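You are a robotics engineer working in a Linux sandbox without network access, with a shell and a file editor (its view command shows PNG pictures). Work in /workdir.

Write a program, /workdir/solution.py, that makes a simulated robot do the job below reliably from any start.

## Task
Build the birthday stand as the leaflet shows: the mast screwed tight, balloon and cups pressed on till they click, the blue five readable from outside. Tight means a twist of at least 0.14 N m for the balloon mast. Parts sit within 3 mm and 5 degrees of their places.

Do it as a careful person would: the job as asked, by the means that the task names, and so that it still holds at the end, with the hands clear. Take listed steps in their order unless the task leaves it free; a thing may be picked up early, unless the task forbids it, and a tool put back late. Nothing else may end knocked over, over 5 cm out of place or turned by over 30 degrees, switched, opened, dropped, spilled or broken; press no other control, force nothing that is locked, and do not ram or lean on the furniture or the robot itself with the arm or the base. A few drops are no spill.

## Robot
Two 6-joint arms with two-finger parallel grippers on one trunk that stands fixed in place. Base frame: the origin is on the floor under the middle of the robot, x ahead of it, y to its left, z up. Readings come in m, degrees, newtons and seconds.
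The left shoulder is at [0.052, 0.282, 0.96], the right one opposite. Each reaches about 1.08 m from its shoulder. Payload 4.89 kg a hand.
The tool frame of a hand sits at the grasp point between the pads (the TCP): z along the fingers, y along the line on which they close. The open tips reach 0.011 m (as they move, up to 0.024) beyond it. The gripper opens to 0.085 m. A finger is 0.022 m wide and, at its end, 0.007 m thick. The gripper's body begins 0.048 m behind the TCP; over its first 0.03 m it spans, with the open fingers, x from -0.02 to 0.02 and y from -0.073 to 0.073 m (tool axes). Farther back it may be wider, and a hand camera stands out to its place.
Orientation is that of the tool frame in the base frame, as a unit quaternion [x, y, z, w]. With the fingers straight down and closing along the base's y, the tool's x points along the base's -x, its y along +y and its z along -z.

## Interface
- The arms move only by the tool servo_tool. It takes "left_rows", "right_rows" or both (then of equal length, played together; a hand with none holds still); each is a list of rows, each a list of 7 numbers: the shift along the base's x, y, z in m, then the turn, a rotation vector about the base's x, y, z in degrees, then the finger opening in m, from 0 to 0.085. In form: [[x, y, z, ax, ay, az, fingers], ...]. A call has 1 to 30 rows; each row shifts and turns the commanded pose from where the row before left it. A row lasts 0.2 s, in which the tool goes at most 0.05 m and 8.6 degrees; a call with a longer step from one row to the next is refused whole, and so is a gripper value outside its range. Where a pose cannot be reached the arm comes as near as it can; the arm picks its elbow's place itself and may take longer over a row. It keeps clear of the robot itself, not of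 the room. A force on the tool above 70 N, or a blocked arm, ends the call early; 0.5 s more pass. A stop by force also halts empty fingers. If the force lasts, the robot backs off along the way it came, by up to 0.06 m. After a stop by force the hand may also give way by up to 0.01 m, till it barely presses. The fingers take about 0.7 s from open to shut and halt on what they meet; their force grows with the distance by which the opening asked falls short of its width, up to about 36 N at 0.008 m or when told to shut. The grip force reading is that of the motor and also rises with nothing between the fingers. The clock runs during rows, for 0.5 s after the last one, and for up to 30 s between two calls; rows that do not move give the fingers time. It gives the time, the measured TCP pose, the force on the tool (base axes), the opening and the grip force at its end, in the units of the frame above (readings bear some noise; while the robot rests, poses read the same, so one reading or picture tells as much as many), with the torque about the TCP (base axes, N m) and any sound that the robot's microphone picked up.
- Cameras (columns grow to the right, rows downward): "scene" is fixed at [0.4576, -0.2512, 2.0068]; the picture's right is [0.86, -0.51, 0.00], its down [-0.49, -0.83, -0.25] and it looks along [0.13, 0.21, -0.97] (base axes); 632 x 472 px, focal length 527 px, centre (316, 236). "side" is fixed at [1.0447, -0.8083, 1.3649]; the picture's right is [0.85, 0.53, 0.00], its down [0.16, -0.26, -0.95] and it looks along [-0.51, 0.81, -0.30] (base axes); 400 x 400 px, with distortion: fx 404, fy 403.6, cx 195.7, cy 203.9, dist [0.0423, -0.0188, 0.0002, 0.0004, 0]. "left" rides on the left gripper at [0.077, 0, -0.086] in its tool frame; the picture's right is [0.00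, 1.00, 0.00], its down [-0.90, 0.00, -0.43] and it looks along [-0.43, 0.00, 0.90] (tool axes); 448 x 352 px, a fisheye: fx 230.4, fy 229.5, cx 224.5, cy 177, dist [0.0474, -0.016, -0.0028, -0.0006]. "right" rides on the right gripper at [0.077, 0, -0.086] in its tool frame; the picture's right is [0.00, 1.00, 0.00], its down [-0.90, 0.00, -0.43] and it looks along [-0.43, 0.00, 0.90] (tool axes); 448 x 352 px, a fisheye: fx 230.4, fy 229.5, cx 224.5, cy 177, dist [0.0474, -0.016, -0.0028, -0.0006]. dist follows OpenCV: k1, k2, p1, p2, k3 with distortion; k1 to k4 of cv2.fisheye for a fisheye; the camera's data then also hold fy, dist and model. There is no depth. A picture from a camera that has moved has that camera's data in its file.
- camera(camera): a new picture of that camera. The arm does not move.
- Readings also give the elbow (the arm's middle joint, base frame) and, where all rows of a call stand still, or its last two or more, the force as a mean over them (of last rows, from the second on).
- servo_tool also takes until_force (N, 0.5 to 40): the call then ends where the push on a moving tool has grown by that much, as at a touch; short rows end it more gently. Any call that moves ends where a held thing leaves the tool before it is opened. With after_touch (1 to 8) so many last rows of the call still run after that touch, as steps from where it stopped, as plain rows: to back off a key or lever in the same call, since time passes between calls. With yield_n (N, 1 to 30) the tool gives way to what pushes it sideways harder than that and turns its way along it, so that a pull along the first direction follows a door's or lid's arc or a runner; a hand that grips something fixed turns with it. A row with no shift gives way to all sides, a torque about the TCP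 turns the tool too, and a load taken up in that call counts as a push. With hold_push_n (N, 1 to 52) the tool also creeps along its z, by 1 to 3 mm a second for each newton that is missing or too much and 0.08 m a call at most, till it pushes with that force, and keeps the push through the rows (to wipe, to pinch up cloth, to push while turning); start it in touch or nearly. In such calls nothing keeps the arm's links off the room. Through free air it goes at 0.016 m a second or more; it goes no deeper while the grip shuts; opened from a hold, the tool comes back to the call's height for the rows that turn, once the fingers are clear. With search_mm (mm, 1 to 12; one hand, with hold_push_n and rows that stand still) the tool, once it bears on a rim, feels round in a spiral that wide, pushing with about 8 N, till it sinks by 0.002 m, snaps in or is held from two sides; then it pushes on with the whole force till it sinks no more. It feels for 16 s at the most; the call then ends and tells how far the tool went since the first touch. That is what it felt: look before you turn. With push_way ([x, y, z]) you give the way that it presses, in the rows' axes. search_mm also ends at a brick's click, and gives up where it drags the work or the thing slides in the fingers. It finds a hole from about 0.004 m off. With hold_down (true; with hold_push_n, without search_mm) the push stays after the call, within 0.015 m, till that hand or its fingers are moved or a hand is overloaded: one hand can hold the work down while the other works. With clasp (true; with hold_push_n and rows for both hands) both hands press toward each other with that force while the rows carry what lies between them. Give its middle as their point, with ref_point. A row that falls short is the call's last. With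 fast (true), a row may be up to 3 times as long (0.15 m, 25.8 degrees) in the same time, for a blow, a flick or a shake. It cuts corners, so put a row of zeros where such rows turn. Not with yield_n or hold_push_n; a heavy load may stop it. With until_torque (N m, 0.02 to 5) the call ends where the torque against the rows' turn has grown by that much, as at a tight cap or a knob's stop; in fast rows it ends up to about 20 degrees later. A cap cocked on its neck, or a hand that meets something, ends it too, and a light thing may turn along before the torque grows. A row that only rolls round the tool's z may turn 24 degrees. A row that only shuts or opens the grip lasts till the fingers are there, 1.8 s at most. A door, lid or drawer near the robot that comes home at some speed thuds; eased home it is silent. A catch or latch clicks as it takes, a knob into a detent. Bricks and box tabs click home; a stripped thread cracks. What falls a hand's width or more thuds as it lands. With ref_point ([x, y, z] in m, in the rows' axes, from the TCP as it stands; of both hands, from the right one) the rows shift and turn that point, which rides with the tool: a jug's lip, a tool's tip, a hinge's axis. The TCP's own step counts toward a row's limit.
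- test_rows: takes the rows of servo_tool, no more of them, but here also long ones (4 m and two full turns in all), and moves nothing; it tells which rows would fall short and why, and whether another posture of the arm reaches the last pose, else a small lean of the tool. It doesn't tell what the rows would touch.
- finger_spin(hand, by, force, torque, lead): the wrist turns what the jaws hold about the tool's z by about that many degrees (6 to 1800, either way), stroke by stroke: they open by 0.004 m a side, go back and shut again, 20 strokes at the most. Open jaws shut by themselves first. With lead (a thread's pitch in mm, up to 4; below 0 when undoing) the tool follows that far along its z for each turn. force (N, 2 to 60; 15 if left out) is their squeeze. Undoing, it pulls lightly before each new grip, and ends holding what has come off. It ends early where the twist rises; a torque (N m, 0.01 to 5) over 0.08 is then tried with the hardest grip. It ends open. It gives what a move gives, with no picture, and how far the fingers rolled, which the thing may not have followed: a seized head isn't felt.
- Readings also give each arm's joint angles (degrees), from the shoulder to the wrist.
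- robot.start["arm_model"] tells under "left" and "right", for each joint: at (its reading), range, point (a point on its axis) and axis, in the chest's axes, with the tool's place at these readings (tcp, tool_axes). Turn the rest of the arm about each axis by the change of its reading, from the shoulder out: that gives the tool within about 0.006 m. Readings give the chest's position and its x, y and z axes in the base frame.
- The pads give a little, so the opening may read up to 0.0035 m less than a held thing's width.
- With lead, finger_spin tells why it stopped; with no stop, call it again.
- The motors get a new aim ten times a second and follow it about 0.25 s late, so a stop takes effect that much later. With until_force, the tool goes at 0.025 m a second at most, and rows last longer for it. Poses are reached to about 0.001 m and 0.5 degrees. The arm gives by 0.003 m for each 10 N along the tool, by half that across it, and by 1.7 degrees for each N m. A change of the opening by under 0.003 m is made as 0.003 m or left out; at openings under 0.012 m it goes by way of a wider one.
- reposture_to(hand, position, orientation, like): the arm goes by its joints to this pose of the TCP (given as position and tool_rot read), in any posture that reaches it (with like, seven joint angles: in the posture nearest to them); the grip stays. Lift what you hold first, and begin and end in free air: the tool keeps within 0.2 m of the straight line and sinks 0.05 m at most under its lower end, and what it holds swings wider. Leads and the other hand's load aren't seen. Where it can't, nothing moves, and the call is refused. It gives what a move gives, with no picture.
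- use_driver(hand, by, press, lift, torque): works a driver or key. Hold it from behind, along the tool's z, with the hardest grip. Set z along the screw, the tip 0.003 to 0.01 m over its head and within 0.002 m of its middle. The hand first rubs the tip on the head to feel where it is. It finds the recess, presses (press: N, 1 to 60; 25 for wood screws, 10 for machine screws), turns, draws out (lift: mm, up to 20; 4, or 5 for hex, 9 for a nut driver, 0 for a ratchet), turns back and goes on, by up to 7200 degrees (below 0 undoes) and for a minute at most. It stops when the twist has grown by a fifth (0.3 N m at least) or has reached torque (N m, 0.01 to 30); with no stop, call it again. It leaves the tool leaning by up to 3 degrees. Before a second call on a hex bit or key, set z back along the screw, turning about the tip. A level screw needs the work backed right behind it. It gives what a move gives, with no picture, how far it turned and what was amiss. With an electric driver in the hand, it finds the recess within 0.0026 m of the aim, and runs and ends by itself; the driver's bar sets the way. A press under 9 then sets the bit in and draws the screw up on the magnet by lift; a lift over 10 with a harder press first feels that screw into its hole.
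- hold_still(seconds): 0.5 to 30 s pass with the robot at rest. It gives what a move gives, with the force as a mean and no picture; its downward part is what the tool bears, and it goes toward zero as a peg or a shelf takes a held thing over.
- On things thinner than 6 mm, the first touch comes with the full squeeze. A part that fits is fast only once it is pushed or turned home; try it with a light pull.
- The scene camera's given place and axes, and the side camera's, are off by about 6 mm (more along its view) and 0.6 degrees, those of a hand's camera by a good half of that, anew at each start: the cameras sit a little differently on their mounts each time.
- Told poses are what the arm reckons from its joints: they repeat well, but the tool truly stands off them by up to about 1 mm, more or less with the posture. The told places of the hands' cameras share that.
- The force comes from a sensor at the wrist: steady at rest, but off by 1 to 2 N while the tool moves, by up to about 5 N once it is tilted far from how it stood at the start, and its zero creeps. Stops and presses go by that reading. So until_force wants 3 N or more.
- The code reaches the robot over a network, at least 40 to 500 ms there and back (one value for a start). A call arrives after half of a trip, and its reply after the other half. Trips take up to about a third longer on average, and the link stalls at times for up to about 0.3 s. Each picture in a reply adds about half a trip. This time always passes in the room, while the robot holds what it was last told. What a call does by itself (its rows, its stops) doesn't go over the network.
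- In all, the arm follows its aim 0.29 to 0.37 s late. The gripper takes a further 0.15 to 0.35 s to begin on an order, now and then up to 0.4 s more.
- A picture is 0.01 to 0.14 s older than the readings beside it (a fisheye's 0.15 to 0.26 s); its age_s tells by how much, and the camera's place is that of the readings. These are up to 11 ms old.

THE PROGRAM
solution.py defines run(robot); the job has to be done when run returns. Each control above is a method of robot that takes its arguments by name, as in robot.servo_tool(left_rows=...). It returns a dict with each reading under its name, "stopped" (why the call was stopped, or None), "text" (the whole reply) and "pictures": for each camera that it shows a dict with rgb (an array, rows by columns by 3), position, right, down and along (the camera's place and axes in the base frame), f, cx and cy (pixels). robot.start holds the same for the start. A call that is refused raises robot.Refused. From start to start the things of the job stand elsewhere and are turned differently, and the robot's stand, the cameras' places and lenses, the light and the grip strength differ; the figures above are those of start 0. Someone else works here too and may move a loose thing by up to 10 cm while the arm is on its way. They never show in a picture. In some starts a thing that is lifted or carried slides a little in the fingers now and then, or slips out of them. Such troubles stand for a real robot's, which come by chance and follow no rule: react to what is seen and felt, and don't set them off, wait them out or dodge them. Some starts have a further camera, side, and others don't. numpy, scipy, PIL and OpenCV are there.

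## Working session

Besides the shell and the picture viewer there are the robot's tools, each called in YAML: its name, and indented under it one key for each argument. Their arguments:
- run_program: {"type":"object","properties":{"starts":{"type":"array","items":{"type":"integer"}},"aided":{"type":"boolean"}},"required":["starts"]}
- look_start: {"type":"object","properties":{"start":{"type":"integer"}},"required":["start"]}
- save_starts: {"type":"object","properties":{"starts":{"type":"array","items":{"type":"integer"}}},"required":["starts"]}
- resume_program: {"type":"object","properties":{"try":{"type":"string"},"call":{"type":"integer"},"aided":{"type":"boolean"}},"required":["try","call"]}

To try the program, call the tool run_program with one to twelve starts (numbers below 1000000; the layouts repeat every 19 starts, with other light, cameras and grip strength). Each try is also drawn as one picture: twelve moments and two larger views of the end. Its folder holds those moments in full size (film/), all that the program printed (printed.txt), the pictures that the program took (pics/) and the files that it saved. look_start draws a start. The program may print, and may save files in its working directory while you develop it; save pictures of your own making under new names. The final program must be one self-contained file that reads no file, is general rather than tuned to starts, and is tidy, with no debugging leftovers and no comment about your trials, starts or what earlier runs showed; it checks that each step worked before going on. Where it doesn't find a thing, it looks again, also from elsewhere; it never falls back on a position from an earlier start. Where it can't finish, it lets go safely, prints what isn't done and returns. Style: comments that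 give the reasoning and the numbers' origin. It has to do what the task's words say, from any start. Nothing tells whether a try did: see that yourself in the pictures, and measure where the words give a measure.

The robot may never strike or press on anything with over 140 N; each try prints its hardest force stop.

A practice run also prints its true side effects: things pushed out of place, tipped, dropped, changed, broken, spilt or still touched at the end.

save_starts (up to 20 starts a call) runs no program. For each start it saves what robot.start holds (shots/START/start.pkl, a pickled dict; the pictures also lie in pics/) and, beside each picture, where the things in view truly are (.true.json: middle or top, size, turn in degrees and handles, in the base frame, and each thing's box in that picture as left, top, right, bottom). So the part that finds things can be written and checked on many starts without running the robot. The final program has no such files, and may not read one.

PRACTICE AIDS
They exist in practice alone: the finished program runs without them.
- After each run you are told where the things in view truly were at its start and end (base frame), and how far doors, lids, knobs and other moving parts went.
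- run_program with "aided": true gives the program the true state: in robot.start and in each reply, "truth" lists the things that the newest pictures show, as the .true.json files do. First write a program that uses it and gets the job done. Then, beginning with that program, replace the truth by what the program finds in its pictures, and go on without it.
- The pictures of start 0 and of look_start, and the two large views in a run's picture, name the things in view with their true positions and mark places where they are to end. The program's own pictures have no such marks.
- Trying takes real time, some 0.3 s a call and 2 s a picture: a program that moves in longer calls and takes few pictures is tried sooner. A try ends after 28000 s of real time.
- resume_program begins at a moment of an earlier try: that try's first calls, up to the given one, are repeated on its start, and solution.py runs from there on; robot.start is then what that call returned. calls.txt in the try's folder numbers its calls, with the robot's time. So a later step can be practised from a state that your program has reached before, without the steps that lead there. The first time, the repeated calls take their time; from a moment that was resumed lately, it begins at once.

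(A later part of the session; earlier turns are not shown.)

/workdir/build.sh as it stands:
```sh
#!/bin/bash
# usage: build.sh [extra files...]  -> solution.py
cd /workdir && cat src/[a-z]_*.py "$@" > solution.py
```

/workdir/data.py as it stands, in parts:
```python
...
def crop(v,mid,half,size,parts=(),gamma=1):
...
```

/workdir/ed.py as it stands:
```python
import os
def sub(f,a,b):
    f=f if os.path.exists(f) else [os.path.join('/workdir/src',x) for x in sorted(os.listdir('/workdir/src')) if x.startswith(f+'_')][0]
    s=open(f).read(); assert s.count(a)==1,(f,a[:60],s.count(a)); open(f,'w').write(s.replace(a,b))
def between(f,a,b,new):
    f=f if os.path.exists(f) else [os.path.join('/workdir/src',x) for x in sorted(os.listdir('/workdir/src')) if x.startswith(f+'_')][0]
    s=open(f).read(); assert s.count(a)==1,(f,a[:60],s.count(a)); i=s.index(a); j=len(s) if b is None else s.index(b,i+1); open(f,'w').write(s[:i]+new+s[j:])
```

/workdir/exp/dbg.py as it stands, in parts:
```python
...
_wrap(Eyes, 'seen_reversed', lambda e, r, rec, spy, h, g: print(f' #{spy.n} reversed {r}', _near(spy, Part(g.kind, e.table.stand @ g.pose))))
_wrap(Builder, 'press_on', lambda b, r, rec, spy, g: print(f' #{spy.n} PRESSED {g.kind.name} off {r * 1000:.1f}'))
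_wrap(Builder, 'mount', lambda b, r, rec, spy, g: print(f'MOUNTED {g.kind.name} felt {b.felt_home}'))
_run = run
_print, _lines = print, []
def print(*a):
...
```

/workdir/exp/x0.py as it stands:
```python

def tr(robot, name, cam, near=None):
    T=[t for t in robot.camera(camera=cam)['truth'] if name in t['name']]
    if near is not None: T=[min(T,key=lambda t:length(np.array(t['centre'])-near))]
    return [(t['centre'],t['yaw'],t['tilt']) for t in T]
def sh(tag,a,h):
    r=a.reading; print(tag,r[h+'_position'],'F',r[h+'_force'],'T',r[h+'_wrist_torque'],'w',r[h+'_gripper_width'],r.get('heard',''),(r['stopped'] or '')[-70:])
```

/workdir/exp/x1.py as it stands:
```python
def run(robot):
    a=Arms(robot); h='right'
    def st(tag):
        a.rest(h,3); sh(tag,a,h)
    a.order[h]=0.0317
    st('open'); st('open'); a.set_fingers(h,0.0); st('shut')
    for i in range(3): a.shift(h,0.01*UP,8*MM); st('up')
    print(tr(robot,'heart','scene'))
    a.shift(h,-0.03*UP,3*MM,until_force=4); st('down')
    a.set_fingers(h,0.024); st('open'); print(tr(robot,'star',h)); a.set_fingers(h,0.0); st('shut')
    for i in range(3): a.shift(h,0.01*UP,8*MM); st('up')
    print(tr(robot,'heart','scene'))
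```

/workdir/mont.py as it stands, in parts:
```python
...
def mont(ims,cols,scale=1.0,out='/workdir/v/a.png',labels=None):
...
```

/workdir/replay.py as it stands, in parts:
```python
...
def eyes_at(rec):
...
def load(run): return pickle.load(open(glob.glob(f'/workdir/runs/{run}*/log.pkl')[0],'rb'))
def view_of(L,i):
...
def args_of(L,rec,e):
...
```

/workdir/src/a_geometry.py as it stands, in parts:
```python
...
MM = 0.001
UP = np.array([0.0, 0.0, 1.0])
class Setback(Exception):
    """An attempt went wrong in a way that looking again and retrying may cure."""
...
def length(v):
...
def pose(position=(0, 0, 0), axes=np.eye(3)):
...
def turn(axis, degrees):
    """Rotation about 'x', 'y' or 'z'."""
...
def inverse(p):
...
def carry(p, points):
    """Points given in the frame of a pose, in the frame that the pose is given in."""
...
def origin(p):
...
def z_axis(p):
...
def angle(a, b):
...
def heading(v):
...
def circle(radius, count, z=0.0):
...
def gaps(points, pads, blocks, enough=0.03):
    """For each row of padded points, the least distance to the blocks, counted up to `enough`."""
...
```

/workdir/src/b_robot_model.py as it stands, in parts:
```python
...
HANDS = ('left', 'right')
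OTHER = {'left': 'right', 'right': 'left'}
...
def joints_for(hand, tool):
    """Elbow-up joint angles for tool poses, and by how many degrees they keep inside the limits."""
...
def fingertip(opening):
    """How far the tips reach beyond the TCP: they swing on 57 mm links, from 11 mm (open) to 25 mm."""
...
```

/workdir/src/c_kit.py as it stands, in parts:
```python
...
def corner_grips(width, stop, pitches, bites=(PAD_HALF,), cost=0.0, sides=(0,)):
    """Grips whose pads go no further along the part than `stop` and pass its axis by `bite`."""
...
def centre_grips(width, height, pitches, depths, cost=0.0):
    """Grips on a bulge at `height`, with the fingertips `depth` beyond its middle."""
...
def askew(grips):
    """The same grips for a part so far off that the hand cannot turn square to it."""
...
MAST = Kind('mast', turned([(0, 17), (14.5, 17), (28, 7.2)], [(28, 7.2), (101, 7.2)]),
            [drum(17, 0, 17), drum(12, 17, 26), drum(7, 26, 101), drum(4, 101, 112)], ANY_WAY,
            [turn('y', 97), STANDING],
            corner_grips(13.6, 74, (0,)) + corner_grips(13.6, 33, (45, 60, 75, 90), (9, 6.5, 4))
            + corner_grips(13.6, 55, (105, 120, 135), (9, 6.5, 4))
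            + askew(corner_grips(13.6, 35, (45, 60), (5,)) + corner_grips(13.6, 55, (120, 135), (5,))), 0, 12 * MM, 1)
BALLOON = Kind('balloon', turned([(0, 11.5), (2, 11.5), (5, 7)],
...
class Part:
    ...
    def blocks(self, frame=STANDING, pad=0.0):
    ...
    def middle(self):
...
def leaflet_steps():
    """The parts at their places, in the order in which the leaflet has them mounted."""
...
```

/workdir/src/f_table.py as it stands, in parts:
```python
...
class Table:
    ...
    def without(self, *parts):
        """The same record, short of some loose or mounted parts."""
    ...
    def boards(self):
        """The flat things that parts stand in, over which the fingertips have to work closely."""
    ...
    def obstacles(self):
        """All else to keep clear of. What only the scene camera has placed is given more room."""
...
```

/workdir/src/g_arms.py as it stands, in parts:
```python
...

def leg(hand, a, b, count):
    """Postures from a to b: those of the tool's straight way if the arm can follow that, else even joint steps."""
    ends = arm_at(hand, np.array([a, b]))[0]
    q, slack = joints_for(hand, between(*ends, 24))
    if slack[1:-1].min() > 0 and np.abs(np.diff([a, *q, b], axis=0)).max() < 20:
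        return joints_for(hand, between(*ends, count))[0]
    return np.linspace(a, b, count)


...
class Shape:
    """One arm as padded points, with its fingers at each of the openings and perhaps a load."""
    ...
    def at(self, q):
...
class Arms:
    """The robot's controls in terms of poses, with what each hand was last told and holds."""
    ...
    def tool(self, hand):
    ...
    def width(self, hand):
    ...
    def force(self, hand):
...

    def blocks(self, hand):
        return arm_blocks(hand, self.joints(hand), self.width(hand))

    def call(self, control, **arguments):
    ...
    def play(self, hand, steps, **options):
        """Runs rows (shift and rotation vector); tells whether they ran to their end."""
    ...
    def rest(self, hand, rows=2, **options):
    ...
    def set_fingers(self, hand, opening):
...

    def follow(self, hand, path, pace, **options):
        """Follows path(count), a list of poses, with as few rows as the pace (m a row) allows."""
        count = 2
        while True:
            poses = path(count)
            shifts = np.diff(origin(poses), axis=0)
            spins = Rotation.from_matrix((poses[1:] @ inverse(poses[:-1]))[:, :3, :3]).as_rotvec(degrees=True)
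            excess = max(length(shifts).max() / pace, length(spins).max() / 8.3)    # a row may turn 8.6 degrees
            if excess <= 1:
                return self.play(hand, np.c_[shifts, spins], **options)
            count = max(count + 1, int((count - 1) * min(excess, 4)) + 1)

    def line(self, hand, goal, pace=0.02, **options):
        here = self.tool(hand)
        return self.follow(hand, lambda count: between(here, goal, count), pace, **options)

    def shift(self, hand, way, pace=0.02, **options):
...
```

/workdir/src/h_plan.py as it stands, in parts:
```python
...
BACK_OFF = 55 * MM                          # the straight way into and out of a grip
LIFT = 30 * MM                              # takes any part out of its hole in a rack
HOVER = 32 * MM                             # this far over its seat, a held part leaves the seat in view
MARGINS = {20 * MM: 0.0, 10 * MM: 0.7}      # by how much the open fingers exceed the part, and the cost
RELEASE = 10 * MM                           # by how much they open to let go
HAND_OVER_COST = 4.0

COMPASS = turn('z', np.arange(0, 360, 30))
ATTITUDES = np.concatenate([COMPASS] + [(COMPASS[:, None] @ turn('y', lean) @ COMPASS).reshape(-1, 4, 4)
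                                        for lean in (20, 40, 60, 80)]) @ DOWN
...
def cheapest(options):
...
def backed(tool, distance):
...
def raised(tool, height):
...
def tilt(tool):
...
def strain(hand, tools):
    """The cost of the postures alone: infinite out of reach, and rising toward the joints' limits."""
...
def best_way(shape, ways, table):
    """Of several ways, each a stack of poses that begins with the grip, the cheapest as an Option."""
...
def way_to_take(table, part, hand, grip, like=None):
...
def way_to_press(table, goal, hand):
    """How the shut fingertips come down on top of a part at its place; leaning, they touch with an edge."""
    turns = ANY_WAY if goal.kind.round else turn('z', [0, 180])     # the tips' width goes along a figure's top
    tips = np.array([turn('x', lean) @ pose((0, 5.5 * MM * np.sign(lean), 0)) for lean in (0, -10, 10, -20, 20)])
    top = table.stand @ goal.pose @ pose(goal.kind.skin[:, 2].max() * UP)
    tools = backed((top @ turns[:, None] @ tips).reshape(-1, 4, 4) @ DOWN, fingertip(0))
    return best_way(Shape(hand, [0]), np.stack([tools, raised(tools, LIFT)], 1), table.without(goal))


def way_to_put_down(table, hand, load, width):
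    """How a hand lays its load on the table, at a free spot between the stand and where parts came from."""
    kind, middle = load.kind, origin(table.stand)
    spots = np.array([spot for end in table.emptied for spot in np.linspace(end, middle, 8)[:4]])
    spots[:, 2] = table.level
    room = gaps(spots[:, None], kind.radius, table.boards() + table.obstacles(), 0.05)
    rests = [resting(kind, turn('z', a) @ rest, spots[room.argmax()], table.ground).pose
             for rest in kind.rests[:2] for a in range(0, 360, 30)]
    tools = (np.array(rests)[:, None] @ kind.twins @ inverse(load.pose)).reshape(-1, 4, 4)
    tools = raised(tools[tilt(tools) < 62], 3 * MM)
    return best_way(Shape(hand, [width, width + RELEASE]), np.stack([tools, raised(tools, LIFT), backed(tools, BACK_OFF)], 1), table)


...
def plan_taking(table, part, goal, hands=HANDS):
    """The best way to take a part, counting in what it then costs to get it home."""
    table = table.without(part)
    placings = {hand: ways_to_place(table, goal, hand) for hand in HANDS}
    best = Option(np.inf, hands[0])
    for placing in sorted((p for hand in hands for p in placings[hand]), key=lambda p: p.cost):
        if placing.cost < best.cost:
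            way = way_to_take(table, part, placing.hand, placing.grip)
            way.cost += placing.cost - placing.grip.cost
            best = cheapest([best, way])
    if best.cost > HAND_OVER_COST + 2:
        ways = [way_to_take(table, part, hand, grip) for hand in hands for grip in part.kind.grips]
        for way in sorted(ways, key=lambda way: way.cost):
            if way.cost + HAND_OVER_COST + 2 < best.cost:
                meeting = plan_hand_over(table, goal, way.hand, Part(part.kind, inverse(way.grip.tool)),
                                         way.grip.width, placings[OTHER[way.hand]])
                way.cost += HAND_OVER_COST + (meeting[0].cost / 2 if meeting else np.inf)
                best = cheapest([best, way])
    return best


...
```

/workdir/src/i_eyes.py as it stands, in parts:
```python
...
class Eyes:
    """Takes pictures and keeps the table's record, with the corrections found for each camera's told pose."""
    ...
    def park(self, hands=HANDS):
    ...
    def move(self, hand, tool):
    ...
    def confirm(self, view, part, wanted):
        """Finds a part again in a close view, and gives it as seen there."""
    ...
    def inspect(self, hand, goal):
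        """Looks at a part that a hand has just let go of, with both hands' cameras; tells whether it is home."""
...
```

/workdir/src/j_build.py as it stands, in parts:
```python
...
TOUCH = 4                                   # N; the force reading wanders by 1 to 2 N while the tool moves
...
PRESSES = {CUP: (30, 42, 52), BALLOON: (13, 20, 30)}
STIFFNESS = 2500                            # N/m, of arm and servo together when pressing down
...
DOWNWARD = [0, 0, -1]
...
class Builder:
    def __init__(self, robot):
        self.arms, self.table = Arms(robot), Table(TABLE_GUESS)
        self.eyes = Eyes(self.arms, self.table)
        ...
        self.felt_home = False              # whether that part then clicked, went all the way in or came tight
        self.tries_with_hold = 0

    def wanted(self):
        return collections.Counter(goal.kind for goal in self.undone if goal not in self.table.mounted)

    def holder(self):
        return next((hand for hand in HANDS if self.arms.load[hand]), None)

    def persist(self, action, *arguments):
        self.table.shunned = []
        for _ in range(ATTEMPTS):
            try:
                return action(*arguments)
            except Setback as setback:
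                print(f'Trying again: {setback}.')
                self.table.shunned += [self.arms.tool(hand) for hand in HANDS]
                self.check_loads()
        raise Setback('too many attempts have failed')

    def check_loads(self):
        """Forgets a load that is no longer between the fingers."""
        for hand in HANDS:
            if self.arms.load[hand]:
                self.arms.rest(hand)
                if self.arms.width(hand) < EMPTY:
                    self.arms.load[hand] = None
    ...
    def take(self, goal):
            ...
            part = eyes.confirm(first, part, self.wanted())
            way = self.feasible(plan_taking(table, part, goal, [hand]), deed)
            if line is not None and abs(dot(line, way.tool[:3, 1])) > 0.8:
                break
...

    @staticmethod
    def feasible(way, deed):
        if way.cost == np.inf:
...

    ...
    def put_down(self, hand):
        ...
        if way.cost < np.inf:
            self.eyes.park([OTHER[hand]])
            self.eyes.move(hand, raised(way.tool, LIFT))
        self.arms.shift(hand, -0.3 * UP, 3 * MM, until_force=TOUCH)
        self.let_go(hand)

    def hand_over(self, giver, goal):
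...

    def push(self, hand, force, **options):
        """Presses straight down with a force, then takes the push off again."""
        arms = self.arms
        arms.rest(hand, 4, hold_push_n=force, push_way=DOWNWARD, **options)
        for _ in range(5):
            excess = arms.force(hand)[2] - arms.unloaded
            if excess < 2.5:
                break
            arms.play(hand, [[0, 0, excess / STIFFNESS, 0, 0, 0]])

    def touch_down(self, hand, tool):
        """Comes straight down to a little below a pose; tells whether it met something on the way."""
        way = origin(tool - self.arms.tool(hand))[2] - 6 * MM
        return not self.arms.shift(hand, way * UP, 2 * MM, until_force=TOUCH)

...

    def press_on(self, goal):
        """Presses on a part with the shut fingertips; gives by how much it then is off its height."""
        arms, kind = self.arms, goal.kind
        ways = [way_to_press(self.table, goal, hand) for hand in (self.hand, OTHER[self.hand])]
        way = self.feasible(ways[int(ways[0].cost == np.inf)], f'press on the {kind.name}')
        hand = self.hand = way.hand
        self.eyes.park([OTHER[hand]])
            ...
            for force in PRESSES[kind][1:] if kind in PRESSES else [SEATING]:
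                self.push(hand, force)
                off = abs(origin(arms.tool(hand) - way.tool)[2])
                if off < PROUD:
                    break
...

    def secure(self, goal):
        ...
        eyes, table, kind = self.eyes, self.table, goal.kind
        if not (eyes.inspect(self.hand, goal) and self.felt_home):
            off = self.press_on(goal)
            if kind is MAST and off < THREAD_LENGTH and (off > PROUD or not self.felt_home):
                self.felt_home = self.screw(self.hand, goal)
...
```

```bash
cd /workdir
cat > /tmp/t19.py <<'E'
import sys,time; sys.path[:0]=['/workdir']
from replay import *
L=load(sys.argv[1]); r=[r for r in L if r['what']=='confirm' and r['n']==int(sys.argv[2])][0]
e=eyes_at(r); a=args_of(L,r,e); part=e.confirm(*a); t=e.table
goal=[g for g in leaflet_steps() if g.kind is part.kind][0]
print(part.middle, z_axis(part.pose), 'leaflet',origin(t.leaflet.pose),heading(t.leaflet.pose[:3,0]), 'gap',gaps(part.middle[None,None],0,t.leaflet.blocks(),0.3))
for hand in HANDS:
  for g in part.kind.grips:
    tools=part.pose@part.kind.twins@g.approach; tools=tools[tilt(tools)<62]
    if not len(tools): continue
    ways=np.stack([backed(tools,d) for d in np.linspace(0,BACK_OFF,4)]+[raised(tools,LIFT)],1)
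    st=strain(hand,ways).max(-1); w=way_to_take(t,part,hand,g)
    if st.min()<np.inf:
        i=st.argmin(); sh=Shape(hand,[g.width,g.width+0.01]); P_,pads=sh.at(joints_for(hand,ways[i])[0]); tt=t.without(part)
        print(hand,'pitch %.0f skew %d h %.0f'%(angle(z_axis(g.tool),-UP),g.skew,carry(g.tool,(0,0,fingertip(g.width)))[2]*1000),'strain %.1f'%st.min(),'cost %.1f'%w.cost,'obst %.1f leaf %.1f table %.1f'%(gaps(P_,pads,tt.obstacles()).min()*1000,gaps(P_,pads,tt.leaflet.blocks(pad=.012)).min()*1000,((P_[...,2]-pads).min()-t.level)*1000))
print(plan_taking(t,part,goal).cost)
v=view_of(L,[i for i,q in enumerate(L) if q['what']=='look' and q['args'][0]=='scene' and q['n']<r['n']][-1])
mont([crop(v,part.middle,110,600,[part,t.leaflet])],1,1)
E
python3 /tmp/t19.py 021_start25 75 | cut -c1-130 | awk 'NR<=60'
```

```text
[0.925 0.004 0.983] [-0.907  0.402 -0.122] leaflet [0.766 0.165 0.97 ] -44.98133081993473 gap [0.019]
left pitch 45 skew 0 h 41 strain 1.9 cost inf obst -13.7 leaf -9.9 table -5.6
left pitch 45 skew 0 h 41 strain 1.3 cost inf obst -38.8 leaf -38.8 table -4.1
left pitch 45 skew 0 h 41 strain 2.0 cost inf obst -11.7 leaf -7.7 table -3.4
left pitch 45 skew 0 h 41 strain 1.3 cost inf obst -37.5 leaf -37.5 table -1.6
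left pitch 45 skew 0 h 41 strain 2.0 cost inf obst -9.5 leaf -5.5 table -1.3
left pitch 45 skew 0 h 41 strain 1.3 cost inf obst -36.2 leaf -36.2 table 0.9
left pitch 60 skew 0 h 43 strain 1.9 cost inf obst -13.8 leaf -5.9 table -12.1
left pitch 60 skew 0 h 43 strain 0.7 cost inf obst -27.5 leaf -27.5 table 4.0
left pitch 60 skew 0 h 43 strain 1.9 cost inf obst -12.0 leaf -4.6 table -10.4
left pitch 60 skew 0 h 43 strain 0.7 cost inf obst -26.1 leaf -26.1 table 6.5
left pitch 60 skew 0 h 43 strain 2.0 cost inf obst -10.1 leaf -4.0 table -8.6
left pitch 60 skew 0 h 43 strain 0.7 cost inf obst -24.8 leaf -24.8 table 8.9
left pitch 75 skew 0 h 44 strain 2.6 cost inf obst -132.8 leaf -132.8 table -7.1
left pitch 75 skew 0 h 44 strain 0.8 cost inf obst -46.6 leaf -46.6 table -0.6
left pitch 75 skew 0 h 44 strain 2.6 cost inf obst -130.8 leaf -130.8 table -5.3
left pitch 75 skew 0 h 44 strain 0.8 cost inf obst -45.7 leaf -45.7 table 1.8
left pitch 75 skew 0 h 44 strain 2.6 cost inf obst -128.4 leaf -128.4 table -3.6
left pitch 75 skew 0 h 44 strain 0.8 cost inf obst -44.8 leaf -44.8 table 4.2
left pitch 45 skew -34 h 43 strain 0.9 cost inf obst -26.1 leaf -26.1 table 2.1
left pitch 45 skew -17 h 43 strain 1.4 cost inf obst -65.1 leaf -65.1 table 0.3
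left pitch 45 skew 17 h 43 strain 1.2 cost inf obst -33.8 leaf -33.8 table 3.7
left pitch 45 skew 34 h 43 strain 0.9 cost inf obst -17.8 leaf -17.8 table 2.1
left pitch 45 skew -34 h 43 strain 0.9 cost inf obst -26.1 leaf -26.1 table 2.1
left pitch 45 skew -17 h 43 strain 1.2 cost inf obst -29.1 leaf -29.1 table 3.7
left pitch 45 skew 17 h 43 strain 1.2 cost inf obst -33.8 leaf -33.8 table 3.7
left pitch 45 skew 34 h 43 strain 0.9 cost inf obst -19.2 leaf -19.2 table 2.1
left pitch 60 skew -34 h 45 strain 0.5 cost inf obst -21.5 leaf -21.5 table 4.3
left pitch 60 skew -17 h 45 strain 1.5 cost inf obst -68.5 leaf -68.5 table 0.2
left pitch 60 skew 17 h 45 strain 0.7 cost inf obst -20.5 leaf -20.5 table 3.5
left pitch 60 skew 34 h 45 strain 0.5 cost inf obst -23.9 leaf -23.9 table 4.3
left pitch 60 skew -34 h 45 strain 0.5 cost inf obst -21.5 leaf -21.5 table 4.3
left pitch 60 skew -17 h 45 strain 0.6 cost inf obst -32.8 leaf -32.8 table 3.5
left pitch 60 skew 17 h 45 strain 0.6 cost inf obst -20.5 leaf -20.5 table 3.5
left pitch 60 skew 34 h 45 strain 0.5 cost inf obst -23.9 leaf -23.9 table 4.3
right pitch 45 skew 0 h 41 strain 1.4 cost inf obst -19.7 leaf -19.7 table -0.1
right pitch 45 skew 0 h 41 strain 1.4 cost inf obst -19.7 leaf -19.7 table -9.8
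right pitch 45 skew 0 h 41 strain 1.4 cost inf obst -17.9 leaf -17.9 table 2.3
right pitch 45 skew 0 h 41 strain 1.4 cost inf obst -17.9 leaf -17.9 table -7.4
right pitch 45 skew 0 h 41 strain 1.4 cost inf obst -16.1 leaf -16.1 table 4.7
right pitch 45 skew 0 h 41 strain 1.4 cost inf obst -16.1 leaf -16.1 table -5.0
right pitch 60 skew 0 h 43 strain 0.8 cost inf obst -15.2 leaf -15.2 table -0.4
right pitch 60 skew 0 h 43 strain 0.8 cost inf obst -15.2 leaf -15.2 table -0.4
right pitch 60 skew 0 h 43 strain 0.8 cost inf obst -13.4 leaf -13.4 table 2.0
right pitch 60 skew 0 h 43 strain 0.8 cost inf obst -13.4 leaf -13.4 table 2.0
right pitch 60 skew 0 h 43 strain 0.8 cost inf obst -11.6 leaf -11.6 table 4.4
right pitch 60 skew 0 h 43 strain 0.8 cost inf obst -11.6 leaf -11.6 table 4.4
right pitch 75 skew 0 h 44 strain 0.4 cost inf obst -14.0 leaf -14.0 table -0.6
right pitch 75 skew 0 h 44 strain 0.4 cost inf obst -14.0 leaf -14.0 table -0.6
right pitch 75 skew 0 h 44 strain 0.4 cost inf obst -12.2 leaf -12.2 table 1.8
right pitch 75 skew 0 h 44 strain 0.4 cost inf obst -12.2 leaf -12.2 table 1.8
right pitch 75 skew 0 h 44 strain 0.4 cost inf obst -10.4 leaf -10.4 table 4.2
right pitch 75 skew 0 h 44 strain 0.4 cost inf obst -10.4 leaf -10.4 table 4.2
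right pitch 90 skew 0 h 44 strain 0.5 cost inf obst -7.4 leaf -7.4 table -4.5
right pitch 90 skew 0 h 44 strain 0.5 cost inf obst -7.4 leaf -7.4 table -4.5
right pitch 90 skew 0 h 44 strain 0.5 cost inf obst -7.2 leaf -7.2 table -2.4
right pitch 90 skew 0 h 44 strain 0.5 cost inf obst -7.2 leaf -7.2 table -2.4
right pitch 90 skew 0 h 44 strain 0.5 cost inf obst -7.0 leaf -7.0 table -0.2
right pitch 90 skew 0 h 44 strain 0.5 cost inf obst -7.0 leaf -7.0 table -0.2
right pitch 105 skew 0 h 44 strain 1.2 cost inf obst -5.7 leaf -5.7 table -4.6
```

View /workdir/v/a.png

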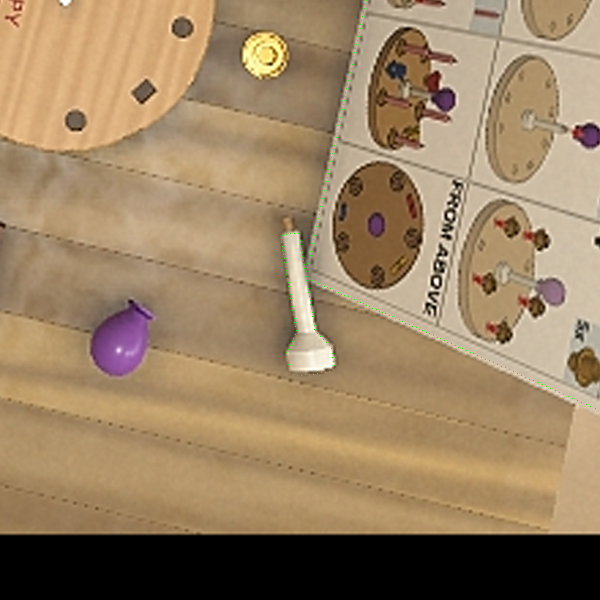

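```bash
cd /workdir && grep -h -B2 "held thing left" runs/0{18,19,20,21}*/dbg.txt | grep -v Trying | cut -c1-120 | head -40
```

```text
 #91 locate 0.71 err [ 0.6 -1.8  1.9] tilt 79.1/79 yaw -68/22.0
   #94 t277 r {'until_force': 6} p[ 0.8702 -0.2352  1.0039] F[-1.5, 0.1, 0.2] w0.0608   
   #98 t284 r {} p[ 0.854  -0.4073  1.1535] F[0.4, -0.1, -1.0] w0.0  the held thing left the tool; the commanded pose is
--
 #101 locate 0.71 err [-0.9 -1.8  0.9] tilt 79.0/79 yaw -67/22.0
   #104 t306 r {'until_force': 6} p[ 0.8783 -0.1433  1.0036] F[0.7, -0.4, -0.8] w0.0612   
   #108 t313 r {} p[ 0.8325 -0.092   1.0771] F[0.3, -0.5, -0.2] w0.0  the held thing left the tool; the commanded pose i
--
 #239 locate 0.49 err [-1.2  0.7  1.4] tilt 0.2/0 yaw -0/-174.0
   #242 t604 l {'until_force': 6} p[ 0.5364 -0.1173  1.04  ] F[0.1, 0.6, 0.1] w0.0392   
   #244 t607 l {} p[ 0.5363 -0.117   1.0697] F[0.8, 0.9, -0.8] w0.0  the held thing left the tool; the commanded pose is
--
 #45 locate 0.70 err [ 0.2  0.5 -0. ] tilt 97.1/97 yaw -38/68.0
   #48 t95 r {'until_force': 6} p[ 0.9124 -0.0318  1.0046] F[0.7, -0.2, -0.8] w0.0242   
   #50 t98 r {} p[ 0.9125 -0.0318  1.0343] F[0.7, 0.0, -0.9] w0.0  the held thing left the tool; the commanded pose is n
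```

```bash
cd /workdir && cat > exp/x1.py <<'E'
def run(robot):
    a=Arms(robot); h='right'
    def st(tag,n=3):
        a.rest(h,n); print(tag,a.reading[h+'_position'][2],a.reading[h+'_force'][2],end='; ')
    a.order[h]=0.0317
    T0=a.tool(h)
    for yaw,dy in ((0,0),(-12,0.002),(10,-0.002),(-5,0.003)):
        T0=pose(dy*T0[:3,1])@pose(origin(T0))@turn('z',yaw)@pose(-origin(T0))@T0
        a.set_fingers(h,0.0317); a.line(h,T0); st('open'); a.set_fingers(h,0.0); a.set_fingers(h,0.018); a.set_fingers(h,0.0)
        a.shift(h,0.012*UP,8*MM); st('up'); st('again'); a.call('hold_still',seconds=2); print(a.force(h)[2],tr(robot,'heart',h))
        a.line(h,T0,3*MM,until_force=4)
E
./build.sh exp/x0.py exp/x1.py
```

```text
(no output)
```

resume_program:
  try: "021_start23"
  call: 373
  aided: true

```text
start 23: the program ran to its end; ended at 873 s after 48 calls; force stops 0; side effects: bd star is still touched; picture: runs/023_start23/film.png
truly, at the start (base frame, m): birthday stand middle [0.646, -0.034, 0.989], turned -44.0 degrees; birthday candle middle [0.391, 0.056, 1.021], turned -45.0 degrees; birthday candle middle [0.431, 0.095, 1.021], turned -45.0 degrees; birthday candle middle [0.47, 0.135, 1.021], turned -45.0 degrees; birthday candle middle [0.51, 0.175, 1.021], turned -45.0 degrees; birthday candle middle [0.549, 0.214, 1.021], turned -45.0 degrees; wooden five middle [0.555, -0.172, 1.004], turned -67.0 degrees; wooden heart middle [0.743, -0.187, 1.003], turned -42.0 degrees; wooden star middle [0.776, -0.15, 1.004], turned -42.0 degrees; candle cup middle [0.33, 0.096, 0.985], turned -124.0 degrees; candle cup middle [0.404, -0.041, 0.985], turned 48.0 degrees; candle cup middle [0.483, 0.23, 0.985], turned 31.0 degrees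; candle cup middle [0.477, -0.088, 0.985], turned -19.0 degrees; candle cup middle [0.569, 0.314, 0.985], turned -101.0 degrees; balloon mast middle [0.781, -0.315, 0.982], turned 4.0 degrees; wooden balloon middle [0.913, -0.15, 0.989], turned -145.0 degrees
truly, at the end (base frame, m): birthday stand middle [0.646, -0.036, 0.989], turned -44.0 degrees; birthday candle middle [0.391, 0.056, 1.021], turned -45.0 degrees; birthday candle middle [0.431, 0.095, 1.021], turned -45.0 degrees; birthday candle middle [0.47, 0.135, 1.021], turned -45.0 degrees; birthday candle middle [0.51, 0.175, 1.021], turned -45.0 degrees; birthday candle middle [0.549, 0.214, 1.021], turned -45.0 degrees; wooden five middle [0.555, -0.172, 1.004], turned -67.0 degrees; wooden heart middle [0.745, -0.193, 1.003], turned -37.0 degrees; wooden star middle [0.775, -0.152, 1.005], turned -40.0 degrees; candle cup middle [0.603, 0.046, 0.998], turned -52.0 degrees; candle cup middle [0.71, 0.03, 0.998], turned 136.0 degrees; candle cup middle [0.555, -0.051, 0.998], turned 38.0 degrees; candle cup middle [0.728, -0.076, 0.997], turned -90.0 degrees; candle cup middle [0.632, -0.127, 0.998], turned -2.0 degrees; balloon mast middle [0.646, -0.036, 1.052], turned 72.0 degrees; wooden balloon middle [0.646, -0.036, 1.123], turned 45.0 degrees
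open 1.0286 0.5; up 1.0405 -0.7; again 1.0405 -0.6; 0.0 [([0.747, -0.191, 1.003], -35.0, 0)]
open 1.0284 1.1; up 1.0405 1.0; again 1.0405 0.9; 0.8 [([0.743, -0.19, 1.003], -41.0, 0)]
open 1.0284 1.1; up 1.0407 -0.8; again 1.0407 -0.5; 0.5 [([0.746, -0.191, 1.003], -36.0, 0)]
open 1.028 0.6; up 1.0401 -0.2; again 1.0401 -0.3; -0.1 [([0.745, -0.192, 1.003], -37.0, 0)]
```

```bash
cd /workdir && cat > exp/x1.py <<'E'
def run(robot):
    a=Arms(robot); h='right'
    def st(tag,n=2):
        a.rest(h,n); print(tag,a.reading[h+'_position'][2],a.reading[h+'_force'][2],end='; ')
    a.order[h]=0.0317
    T0=a.tool(h)
    for mode,yaw,dy in (('slow',0,0),('fast',-18,0.003),('slow',18,-0.003),('regrip',-18,0.003),('regrip',18,-0.003),('wig',-18,0.003),('wig',18,-0.003)):
        T0=pose(dy*T0[:3,1])@pose(origin(T0))@turn('z',yaw)@pose(-origin(T0))@T0
        a.set_fingers(h,0.0317); a.line(h,T0); st(mode); a.set_fingers(h,0.0)
        if mode=='regrip': a.set_fingers(h,0.018); a.set_fingers(h,0.0)
        if mode=='wig': a.play(h,[[0,0,0.0005,0,0,s] for s in [1,-1,-1,1]*6])
        else: a.shift(h,0.012*UP,8*MM if mode=='fast' else 0.5*MM)
        print(tr(robot,'heart',h),end=' '); st('up'); st('again'); print(tr(robot,'heart',h))
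        a.line(h,T0,3*MM,until_force=4)
E
./build.sh exp/x0.py exp/x1.py
```

```text
(no output)
```

resume_program:
  try: "021_start23"
  call: 373
  aided: true

```text
start 23: the program ran to its end; ended at 917 s after 74 calls; force stops 0; side effects: bd star is still touched; picture: runs/024_start23/film.png
truly, at the start (base frame, m): birthday stand middle [0.646, -0.034, 0.989], turned -44.0 degrees; birthday candle middle [0.391, 0.056, 1.021], turned -45.0 degrees; birthday candle middle [0.431, 0.095, 1.021], turned -45.0 degrees; birthday candle middle [0.47, 0.135, 1.021], turned -45.0 degrees; birthday candle middle [0.51, 0.175, 1.021], turned -45.0 degrees; birthday candle middle [0.549, 0.214, 1.021], turned -45.0 degrees; wooden five middle [0.555, -0.172, 1.004], turned -67.0 degrees; wooden heart middle [0.743, -0.187, 1.003], turned -42.0 degrees; wooden star middle [0.776, -0.15, 1.004], turned -42.0 degrees; candle cup middle [0.33, 0.096, 0.985], turned -124.0 degrees; candle cup middle [0.404, -0.041, 0.985], turned 48.0 degrees; candle cup middle [0.483, 0.23, 0.985], turned 31.0 degrees; candle cup middle [0.477, -0.088, 0.985], turned -19.0 degrees; candle cup middle [0.569, 0.314, 0.985], turned -101.0 degrees; balloon mast middle [0.781, -0.315, 0.982], turned 4.0 degrees; wooden balloon middle [0.913, -0.15, 0.989], turned -145.0 degrees
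truly, at the end (base frame, m): birthday stand middle [0.646, -0.036, 0.989], turned -44.0 degrees; birthday candle middle [0.391, 0.056, 1.021], turned -45.0 degrees; birthday candle middle [0.431, 0.095, 1.021], turned -45.0 degrees; birthday candle middle [0.47, 0.135, 1.021], turned -45.0 degrees; birthday candle middle [0.51, 0.175, 1.021], turned -45.0 degrees; birthday candle middle [0.549, 0.214, 1.021], turned -45.0 degrees; wooden five middle [0.555, -0.172, 1.004], turned -67.0 degrees; wooden heart middle [0.744, -0.188, 1.003], turned -37.0 degrees; wooden star middle [0.774, -0.148, 1.004], turned -33.0 degrees; candle cup middle [0.603, 0.046, 0.998], turned -52.0 degrees; candle cup middle [0.71, 0.03, 0.998], turned 136.0 degrees; candle cup middle [0.555, -0.051, 0.998], turned 38.0 degrees; candle cup middle [0.728, -0.076, 0.997], turned -90.0 degrees; candle cup middle [0.632, -0.127, 0.998], turned -2.0 degrees; balloon mast middle [0.646, -0.036, 1.052], turned 72.0 degrees; wooden balloon middle [0.646, -0.036, 1.123], turned 45.0 degrees
slow 1.0286 0.8; [([0.746, -0.193, 1.01], -36.0, 6)] up 1.0407 -1.3; again 1.0407 -1.2; [([0.746, -0.193, 1.01], -36.0, 5)]
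fast 1.0278 1.1; [([0.737, -0.185, 1.003], -48.0, 0)] up 1.0395 0.4; again 1.0395 0.2; [([0.737, -0.185, 1.003], -48.0, 0)]
slow 1.0287 1.1; [([0.745, -0.189, 1.003], -38.0, 0)] up 1.0414 0.0; again 1.0414 0.3; [([0.745, -0.189, 1.003], -38.0, 0)]
regrip 1.0289 1.4; [([0.738, -0.186, 1.003], -47.0, 0)] up 1.0416 0.3; again 1.0416 0.5; [([0.738, -0.186, 1.003], -47.0, 0)]
regrip 1.0286 1.0; [([0.744, -0.191, 1.009], -35.0, 5)] up 1.0408 -0.4; again 1.0409 -0.4; [([0.744, -0.191, 1.009], -35.0, 5)]
wig 1.0285 1.5; [([0.737, -0.184, 1.003], -47.0, 0)] up 1.0405 0.8; again 1.0405 0.8; [([0.737, -0.184, 1.003], -47.0, 0)]
wig 1.0285 0.7; [([0.744, -0.189, 1.003], -37.0, 0)] up 1.0403 0.7; again 1.0403 0.2; [([0.744, -0.189, 1.003], -37.0, 0)]
```

```bash
cd /workdir && cat > /tmp/e6.py <<'E'
from ed import *
# rows from poses
between('g','    def follow(self','    def line(self','''    def follow(self, hand, path, pace, **options):
        """Follows path(count), a list of poses, with as few rows as the pace (m a row) allows."""
        count = 2
        while True:
            rows = steps_through(path(count))
            excess = max(length(rows[:, :3]).max() / pace, length(rows[:, 3:]).max() / 8.3)    # a row may turn 8.6 degrees
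            if excess <= 1:
                return self.play(hand, rows, **options)
            count = max(count + 1, int((count - 1) * min(excess, 4)) + 1)

''')
sub('g','def leg(hand','''def steps_through(poses):
    """The shifts and rotation vectors that lead from each pose to the next."""
    spins = Rotation.from_matrix((poses[1:] @ inverse(poses[:-1]))[:, :3, :3]).as_rotvec(degrees=True)
    return np.c_[np.diff(origin(poses), axis=0), spins]


def leg(hand''')
sub('g','''    def blocks(self, hand):''','''    def bearing(self, hand):
        """The upward force on a hand once it has come to rest."""
        self.rest(hand, 3)
        return self.force(hand)[2]

    def blocks(self, hand):''')
sub('j','''        self.tries_with_hold = 0
        upright = part.pose[2, 2] > 0.9     # then it may stand in a hole, and comes out along its axis
        if not arms.shift(hand, LIFT * (z_axis(part.pose) if upright else UP), 8 * MM):
            raise Setback(f'lifting the {part.kind.name} was stopped: {arms.reading["stopped"]}')
        return hand
''','''        self.tries_with_hold = 0
        if part.sunk:
            self.ease_out(way, part)
        upright = part.pose[2, 2] > 0.9     # then it may stand in a hole, and comes out along its axis
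        if not arms.line(hand, pose(LIFT * (z_axis(part.pose) if upright else UP)) @ way.tool, 8 * MM):
            raise Setback(f'lifting the {part.kind.name} was stopped: {arms.reading["stopped"]}')
        return hand

    def ease_out(self, way, part):
        """Wiggles a gripped part most of the way out of its hole.

        A peg that binds takes the light rack up with it. That shows as about 2 N of weight, against
        up to 1 N of drift in the reading, and the rack drops back when the fingers open.
        """
        arms, hand = self.arms, way.hand
        rise = pose(np.linspace(0, part.sunk - 3 * MM, 25)[:, None] * UP) @ turn('z', np.sin(np.arange(25) * np.pi / 2))
        for _ in range(3):
            before = arms.bearing(hand)
            arms.play(hand, steps_through(part.pose @ rise @ inverse(part.pose) @ way.tool))
            if before - arms.bearing(hand) < 1.3:
                return
            arms.set_fingers(hand, way.opening)
            arms.line(hand, way.tool, 3 * MM)
            arms.set_fingers(hand, 0.0)
''')
between('j','    def push(self','    def touch_down','''    def push(self, hand, force, **options):
        """Presses straight down with a force, then takes the push off again; gives the tool's pose under it."""
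        arms = self.arms
        arms.rest(hand, 4, hold_push_n=force, push_way=DOWNWARD, **options)
        pressed = arms.tool(hand)
        for _ in range(5):
            excess = arms.force(hand)[2] - arms.unloaded
            if excess < 2.5:
                break
            arms.play(hand, [[0, 0, excess / STIFFNESS, 0, 0, 0]])
        return pressed

''')
sub('j','''                self.push(hand, force)
                off = abs(origin(arms.tool(hand) - way.tool)[2])
''','''                off = abs(origin(self.push(hand, force) - way.tool)[2])
''')
sub('j','''    def press_on(self, goal):
        """Presses on a part with the shut fingertips; gives by how much it then is off its height."""
        arms, kind = self.arms, goal.kind
        ways = [way_to_press(self.table, goal, hand) for hand in (self.hand, OTHER[self.hand])]
        way = self.feasible(ways[int(ways[0].cost == np.inf)], f'press on the {kind.name}')
''','''    def press_on(self, goal, looks_home):
        """Presses on a part with the shut fingertips; gives by how much it then is off its height."""
        arms, kind = self.arms, goal.kind
        ways = [way_to_press(self.table, goal, hand) for hand in (self.hand, OTHER[self.hand])]
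        way = ways[int(ways[0].cost == np.inf)]
        if way.cost == np.inf and kind not in (MAST, *PRESSES):     # what only drops into its hole can be left to the eye
            return 0.0 if looks_home else np.inf
        self.feasible(way, f'press on the {kind.name}')
''')
sub('j','''        if not (eyes.inspect(self.hand, goal) and self.felt_home):
            off = self.press_on(goal)
''','''        looks_home = eyes.inspect(self.hand, goal)
        if not (looks_home and self.felt_home):
            off = self.press_on(goal, looks_home)
''')
sub('h','for lean in (0, -10, 10, -20, 20)])','for lean in range(-30, 31, 10)])')
sub('h','HAND_OVER_COST = 4.0\n','HAND_OVER_COST = 4.0\nSHIFTING_COST = 12.0                        # of taking a part only to lay it where it can be taken properly\n')
sub('h','(meeting[0].cost / 2 if meeting else np.inf)','(meeting[0].cost / 2 if meeting else SHIFTING_COST)')
sub('h','''    spots = np.array([spot for end in table.emptied for spot in np.linspace(end, middle, 8)[:4]])
    spots[:, 2] = table.level
    room = gaps(spots[:, None], kind.radius, table.boards() + table.obstacles(), 0.05)
''','''    ends = np.array(table.emptied + [part.middle for part in table.loose])
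    spots = ((ends[:, None] + ends) / 2).reshape(-1, 3)     # between two things there is sure to be table
    spots[:, 2] = table.level
    room = (gaps(spots[:, None], kind.radius, table.boards() + table.obstacles(), 0.05)
            - 0.1 * length(spots - middle))
''')
sub('h','at a free spot between the stand and where parts came from.','at a free spot near the stand.')
sub('c','''            + askew(''','''            + corner_grips(13.6, 76, (45, 60, 75, 90), (4,), 2) + corner_grips(13.6, 98, (105, 120, 135), (4,), 2)
            + centre_grips(33, 7, (90, 110, 130, 150), (8,), 2)
            + askew(''')
sub('exp/dbg.py',"lambda b, r, rec, spy, g: print(f' #{spy.n} PRESSED","lambda b, r, rec, spy, g, s: print(f' #{spy.n} PRESSED")
sub('exp/dbg.py',"_run = run\n","""_bearing = Arms.bearing
def _b(a, h):
    r = _bearing(a, h); print(f'   bearing {r}'); return r
Arms.bearing = _b
_run = run
""")
E
python3 /tmp/e6.py && time python3 /tmp/t19.py 021_start25 75 | grep -v "cost inf" | cut -c1-130
```

```text
[0.925 0.004 0.983] [-0.907  0.402 -0.122] leaflet [0.766 0.165 0.97 ] -44.98133081993473 gap [0.019]
inf
real	0m5.561s
user	0m5.405s
sys	0m0.158s
```

```bash
cd /workdir && python3 /tmp/t19.py 021_start25 75 | grep right | awk '{ if ($13>-9 && $17>-1) print }' | cut -c1-130
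```

```text
right pitch 90 skew 0 h 44 strain 0.5 cost inf obst -7.0 leaf -7.0 table -0.2
right pitch 90 skew 0 h 44 strain 0.5 cost inf obst -7.0 leaf -7.0 table -0.2
right pitch 45 skew 34 h 43 strain 1.0 cost inf obst -3.1 leaf -3.1 table 0.4
right pitch 45 skew 34 h 43 strain 1.0 cost inf obst -3.1 leaf -3.1 table 0.4
```

```bash
cd /workdir && cat >> /tmp/t19.py <<'E'
print('best by clearance')
res=[]
tt=t.without(part)
for hand in HANDS:
  for g in part.kind.grips:
    tools=part.pose@part.kind.twins@g.approach; tools=tools[tilt(tools)<62]
    for tool in tools:
      ways=np.array([backed(tool,d) for d in np.linspace(0,BACK_OFF,4)]+[raised(tool,LIFT)])
      if strain(hand,ways).max()<np.inf:
        sh=Shape(hand,[g.width,g.width+0.01+32*MM*np.tan(np.radians(abs(g.skew)))]); P_,pads=sh.at(joints_for(hand,ways)[0])
        tb=((P_[...,2]-pads).min()-t.level)*1000
        if tb>0.5: res.append((gaps(P_,pads,tt.obstacles()).min()*1000,hand,angle(z_axis(g.tool),-UP),g.skew,carry(g.tool,(0,0,fingertip(g.width)))[2]*1000,tilt(tool),tb))
for x in sorted(res)[::-1][:16:2]: print('%.1f %s pitch %.0f skew %d h %.0f tilt %.0f table %.1f'%x)
E
python3 /tmp/t19.py 021_start25 75 | tail -9
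```

```text
best by clearance
-10.4 left pitch 75 skew 0 h 44 tilt 27 table 4.2
-10.4 right pitch 75 skew 0 h 44 tilt 27 table 4.2
-11.6 right pitch 60 skew 0 h 43 tilt 40 table 4.4
-12.2 right pitch 75 skew 0 h 44 tilt 27 table 1.8
-12.2 left pitch 75 skew 0 h 44 tilt 27 table 1.8
-12.8 right pitch 60 skew -17 h 45 tilt 43 table 3.0
-13.4 right pitch 60 skew 0 h 43 tilt 40 table 2.0
-13.4 left pitch 60 skew 0 h 43 tilt 40 table 2.0
```

```bash
cd /workdir && cat > /tmp/e7.py <<'E'
from ed import *
sub('c','''            + corner_grips(13.6, 76, (45, 60, 75, 90), (4,), 2) + corner_grips(13.6, 98, (105, 120, 135), (4,), 2)
            + centre_grips(33, 7, (90, 110, 130, 150), (8,), 2)
''','')
sub('h','def way_to_put_down(','''def way_to_drag(table, part):
    """How shut fingertips bear on top of a part and draw it into the open: an Option, and the shift."""
    table, skin = table.without(part), carry(part.pose, part.kind.skin)
    shifts = circle(DRAG, 16)
    room = np.mean([gaps(skin + share * shifts[:, None], 0, table.boards() + table.obstacles(), 0.06)
                    for share in (0.3, 1)], axis=0)
    shift = shifts[np.argmax(room - 0.3 * length(part.middle + shifts - origin(table.stand)))]
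    top = skin[skin[:, 2] > skin[:, 2].max() - MM].mean(0)
    tools = backed(pose(top) @ ATTITUDES[tilt(ATTITUDES) < 45], fingertip(0))
    ways = np.stack([tools, raised(tools, LIFT), pose(shift) @ tools], 1)
    return cheapest([best_way(Shape(hand, [0]), ways, table) for hand in HANDS]), shift


def way_to_put_down(''')
sub('h','HOVER = 32','DRAG = 40 * MM                              # a round part rolls only half as far as the tips go\nHOVER = 32')
sub('j','''            way = self.feasible(plan_taking(table, part, goal, [hand]), deed)
''','''            way = plan_taking(table, part, goal, [hand])
            if way.cost == np.inf and plan_taking(table, part, goal, [OTHER[hand]]).cost == np.inf:
                self.drag(part)
            self.feasible(way, deed)
''')
sub('j','''    @staticmethod
    def feasible''','''    def drag(self, part):
        """Draws a part that lies too close to something, or too far off, to where it can be gripped."""
        way, shift = way_to_drag(self.table, part)
        arms, hand = self.arms, self.feasible(way, f'get at the {part.kind.name}').hand
        self.come_over(way)
        if self.touch_down(hand, way.tool):
            arms.shift(hand, shift, 2 * MM, hold_push_n=TOUCH, push_way=DOWNWARD)
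        arms.shift(hand, LIFT * UP)

    def come_over(self, way):
        """Brings the shut fingertips over the pose at which they are to press."""
        self.eyes.park([OTHER[way.hand]])
        self.arms.set_fingers(way.hand, 0.0)
        self.eyes.move(way.hand, raised(way.tool, LIFT))
        self.arms.unloaded = self.arms.bearing(way.hand)

    @staticmethod
    def feasible''')
sub('j','''        self.eyes.park([OTHER[hand]])
        arms.set_fingers(hand, 0.0)
        self.eyes.move(hand, raised(way.tool, LIFT))
        arms.unloaded, off = arms.force(hand)[2], np.inf
''','''        self.come_over(way)
        off = np.inf
''')
E
python3 /tmp/e7.py
cat > exp/drop.py <<'E'

# ---- deliberate drops, for testing the recovery ----
_seen = collections.Counter()
_rng = np.random.default_rng(0)
_DROP = dict(mast=[1], balloon=[1], cup=[1, 4], star=[1], heart=[1], five=[1], candle=[1, 4])
_mv = Eyes.move
def _move(e, hand, tool):
    load = e.arms.load[hand]
    if load and not getattr(e.arms, '_done', False):
        e.arms._done = True
        _seen[load.kind.name] += 1
        if _seen[load.kind.name] in _DROP[load.kind.name]:
            global _rng
            _rng = np.random.default_rng(int(abs(e.table.stand[0, 3]) * 1e6) + sum(_seen.values()))
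            share = _rng.uniform(0.1, 1.1)
            a = e.arms; real = a.play; start = a.tool(hand); total = length(origin(start - tool))
            def play(h, steps, **o):
                for i in range(0, len(steps), 2):
                    real(h, steps[i:i + 2], **o)
                    if h == hand and length(origin(a.tool(h) - tool)) < max(1 - share, 0.02) * total + 0.002:
                        a.play = real
                        a.set_fingers(h, a.width(h) + 0.012); a.rest(h, 3); a.set_fingers(h, 0.0)
                        print(f'DROPPED {load.kind.name} at {origin(a.tool(h))} share {share:.2f}')
                        raise Setback('dropped')
                return True
            a.play = play
            try:
                return _mv(e, hand, tool)
            finally:
                a.play = real
    return _mv(e, hand, tool)
Eyes.move = _move
_tk = Builder.take
def _take(b, goal):
    r = _tk(b, goal); b.arms._done = False; return r
Builder.take = _take
E
./build.sh exp/dbg.py exp/drop.py; python3 /tmp/t19.py 021_start25 75 >/dev/null; cat >> /tmp/t19.py <<'E'
w,s=way_to_drag(t,part); print('drag',w.cost,w.hand,s,tilt(w.tool))
E
python3 /tmp/t19.py 021_start25 75 | tail -1
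```

```text
drag 0.7901234567901232 right [-0.028 -0.028  0.   ] 39.99999999999999
```

```bash
cd /workdir && cat >> exp/drop.py <<'E'
ATTEMPTS = 7
def _build(b):
    b.persist(b.get_bearings)
    for goal in list(b.undone):
        try:
            b.persist(b.mount, goal); b.undone.remove(goal)
        except Setback:
            print('SKIPPED', goal.kind.name)
            if goal.kind is MAST: return
            for h in HANDS:
                if b.arms.load[h]: b.persist(b.put_down, h)
Builder.build = _build
E
./build.sh exp/dbg.py exp/drop.py; cat /tmp/t15.py; python3 /tmp/t15.py 019_start20,019_start23,019_start24,019_start25 2>&1 | tail -40 | cut -c1-140
```

```text
"""re-run confirm+locate chains: t15.py RUN"""
import sys,time; sys.path[:0]=['/workdir']
from replay import *
for run in sys.argv[1].split(','):
  L=load(run); last=None; out=[]
  for r in L:
    if r['what']=='confirm' and r.get('ok'):
        e=eyes_at(r); v,p,w=args_of(L,r,e)
        try: last=e.confirm(v,p,w)
        except Setback: last=None; out.append('%d CONFIRM FAILS'%r['n'])
    if r['what']=='locate' and last:
        e=eyes_at(r); vs,p=args_of(L,r,e); e.table.loose.remove(p); e.table.loose.append(last); e0=truth_err(vs[0],last)
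        try: f=e.locate(vs,last); er=truth_err(vs[1],f); out.append('%d %s %.2f %s>%s t%.0f'%(r['n'],f.kind.name[:3],f.score,np.round(e0[0]).astype(int),np.round(er[0],1),er[1]))
        except Setback: out.append('%d LOCATE FAILS'%r['n'])
  print(run,'\n'.join(out))
333 hea 0.63 [ 0 -1  0]>[ 0.2 -1.5 -0.6] t0
379 LOCATE FAILS
019_start24 53 mas 0.73 [3 2 0]>[-0.2  0.2  0.7] t-0
100 bal 0.73 [-1  2  1]>[-1.3  1.6  1.5] t0
148 cup 0.64 [0 0 0]>[ 0.6 -0.3  0.5] t0
182 cup 0.72 [ 1  0 -1]>[ 1.4  0.6 -1.1] t0
226 cup 0.67 [1 0 0]>[1.3 0.6 0.7] t0
258 cup 0.71 [0 0 0]>[ 0.4 -0.7  1.1] t0
305 cup 0.74 [1 0 0]>[0.5 0.5 0.8] t0
340 sta 0.67 [0 0 0]>[-0.3  0.2 -0.2] t0
372 hea 0.64 [ 1  1 -1]>[-0.1  0.5  0.2] t0
415 fiv 0.77 [1 0 0]>[-0.1  0.2  1.1] t0
456 LOCATE FAILS
472 LOCATE FAILS
488 LOCATE FAILS
504 LOCATE FAILS
520 LOCATE FAILS
536 LOCATE FAILS
552 LOCATE FAILS
575 LOCATE FAILS
591 LOCATE FAILS
606 fiv 0.36 [-4 -5 15]>[ 0.5 -0.4 -2.6] t10
622 LOCATE FAILS
019_start25 55 mas 0.83 [-1  1  0]>[-0.6  0.6  0.6] t-1
101 bal 0.71 [-2 -2  2]>[-0.9 -1.8  1.1] t-0
122 bal 0.77 [ 0 -1  2]>[ 0.7 -0.1  0.2] t0
170 cup 0.73 [-1  2  0]>[-0.2  2.1  0.7] t0
203 cup 0.73 [1 0 0]>[0.9 0.1 0.1] t0
233 cup 0.83 [2 1 0]>[1.7 0.8 0. ] t0
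262 cup 0.77 [-1  0  0]>[-0.5  1.5  3.7] t2
304 cup 0.57 [-1  4  4]>[ 1.3 -1.3 -0.7] t-32
322 cup 0.38 [ 1 -3  4]>[ 0.3 -1.4  3.9] t-39
365 cup 0.56 [-4 -4  5]>[-1.3 -0.4  0.9] t-34
386 cup 0.52 [ 2 -2  5]>[ 0.5 -0.  -0.2] t-35
436 cup 0.51 [-1  4  4]>[ 0.1 -0.9 -2.6] t-25
455 cup 0.56 [-2 -2  4]>[ 0.8  0.  -0.7] t-13
508 cup 0.46 [-2 -4  4]>[ 1.4 -2.4  0.7] t-28
529 cup 0.50 [-1 -4  5]>[ 1.7 -0.8 -1.5] t-28
541 LOCATE FAILS
554 cup 0.58 [ 3 -1  5]>[ 1.1  1.3 -1.8] t-27
```

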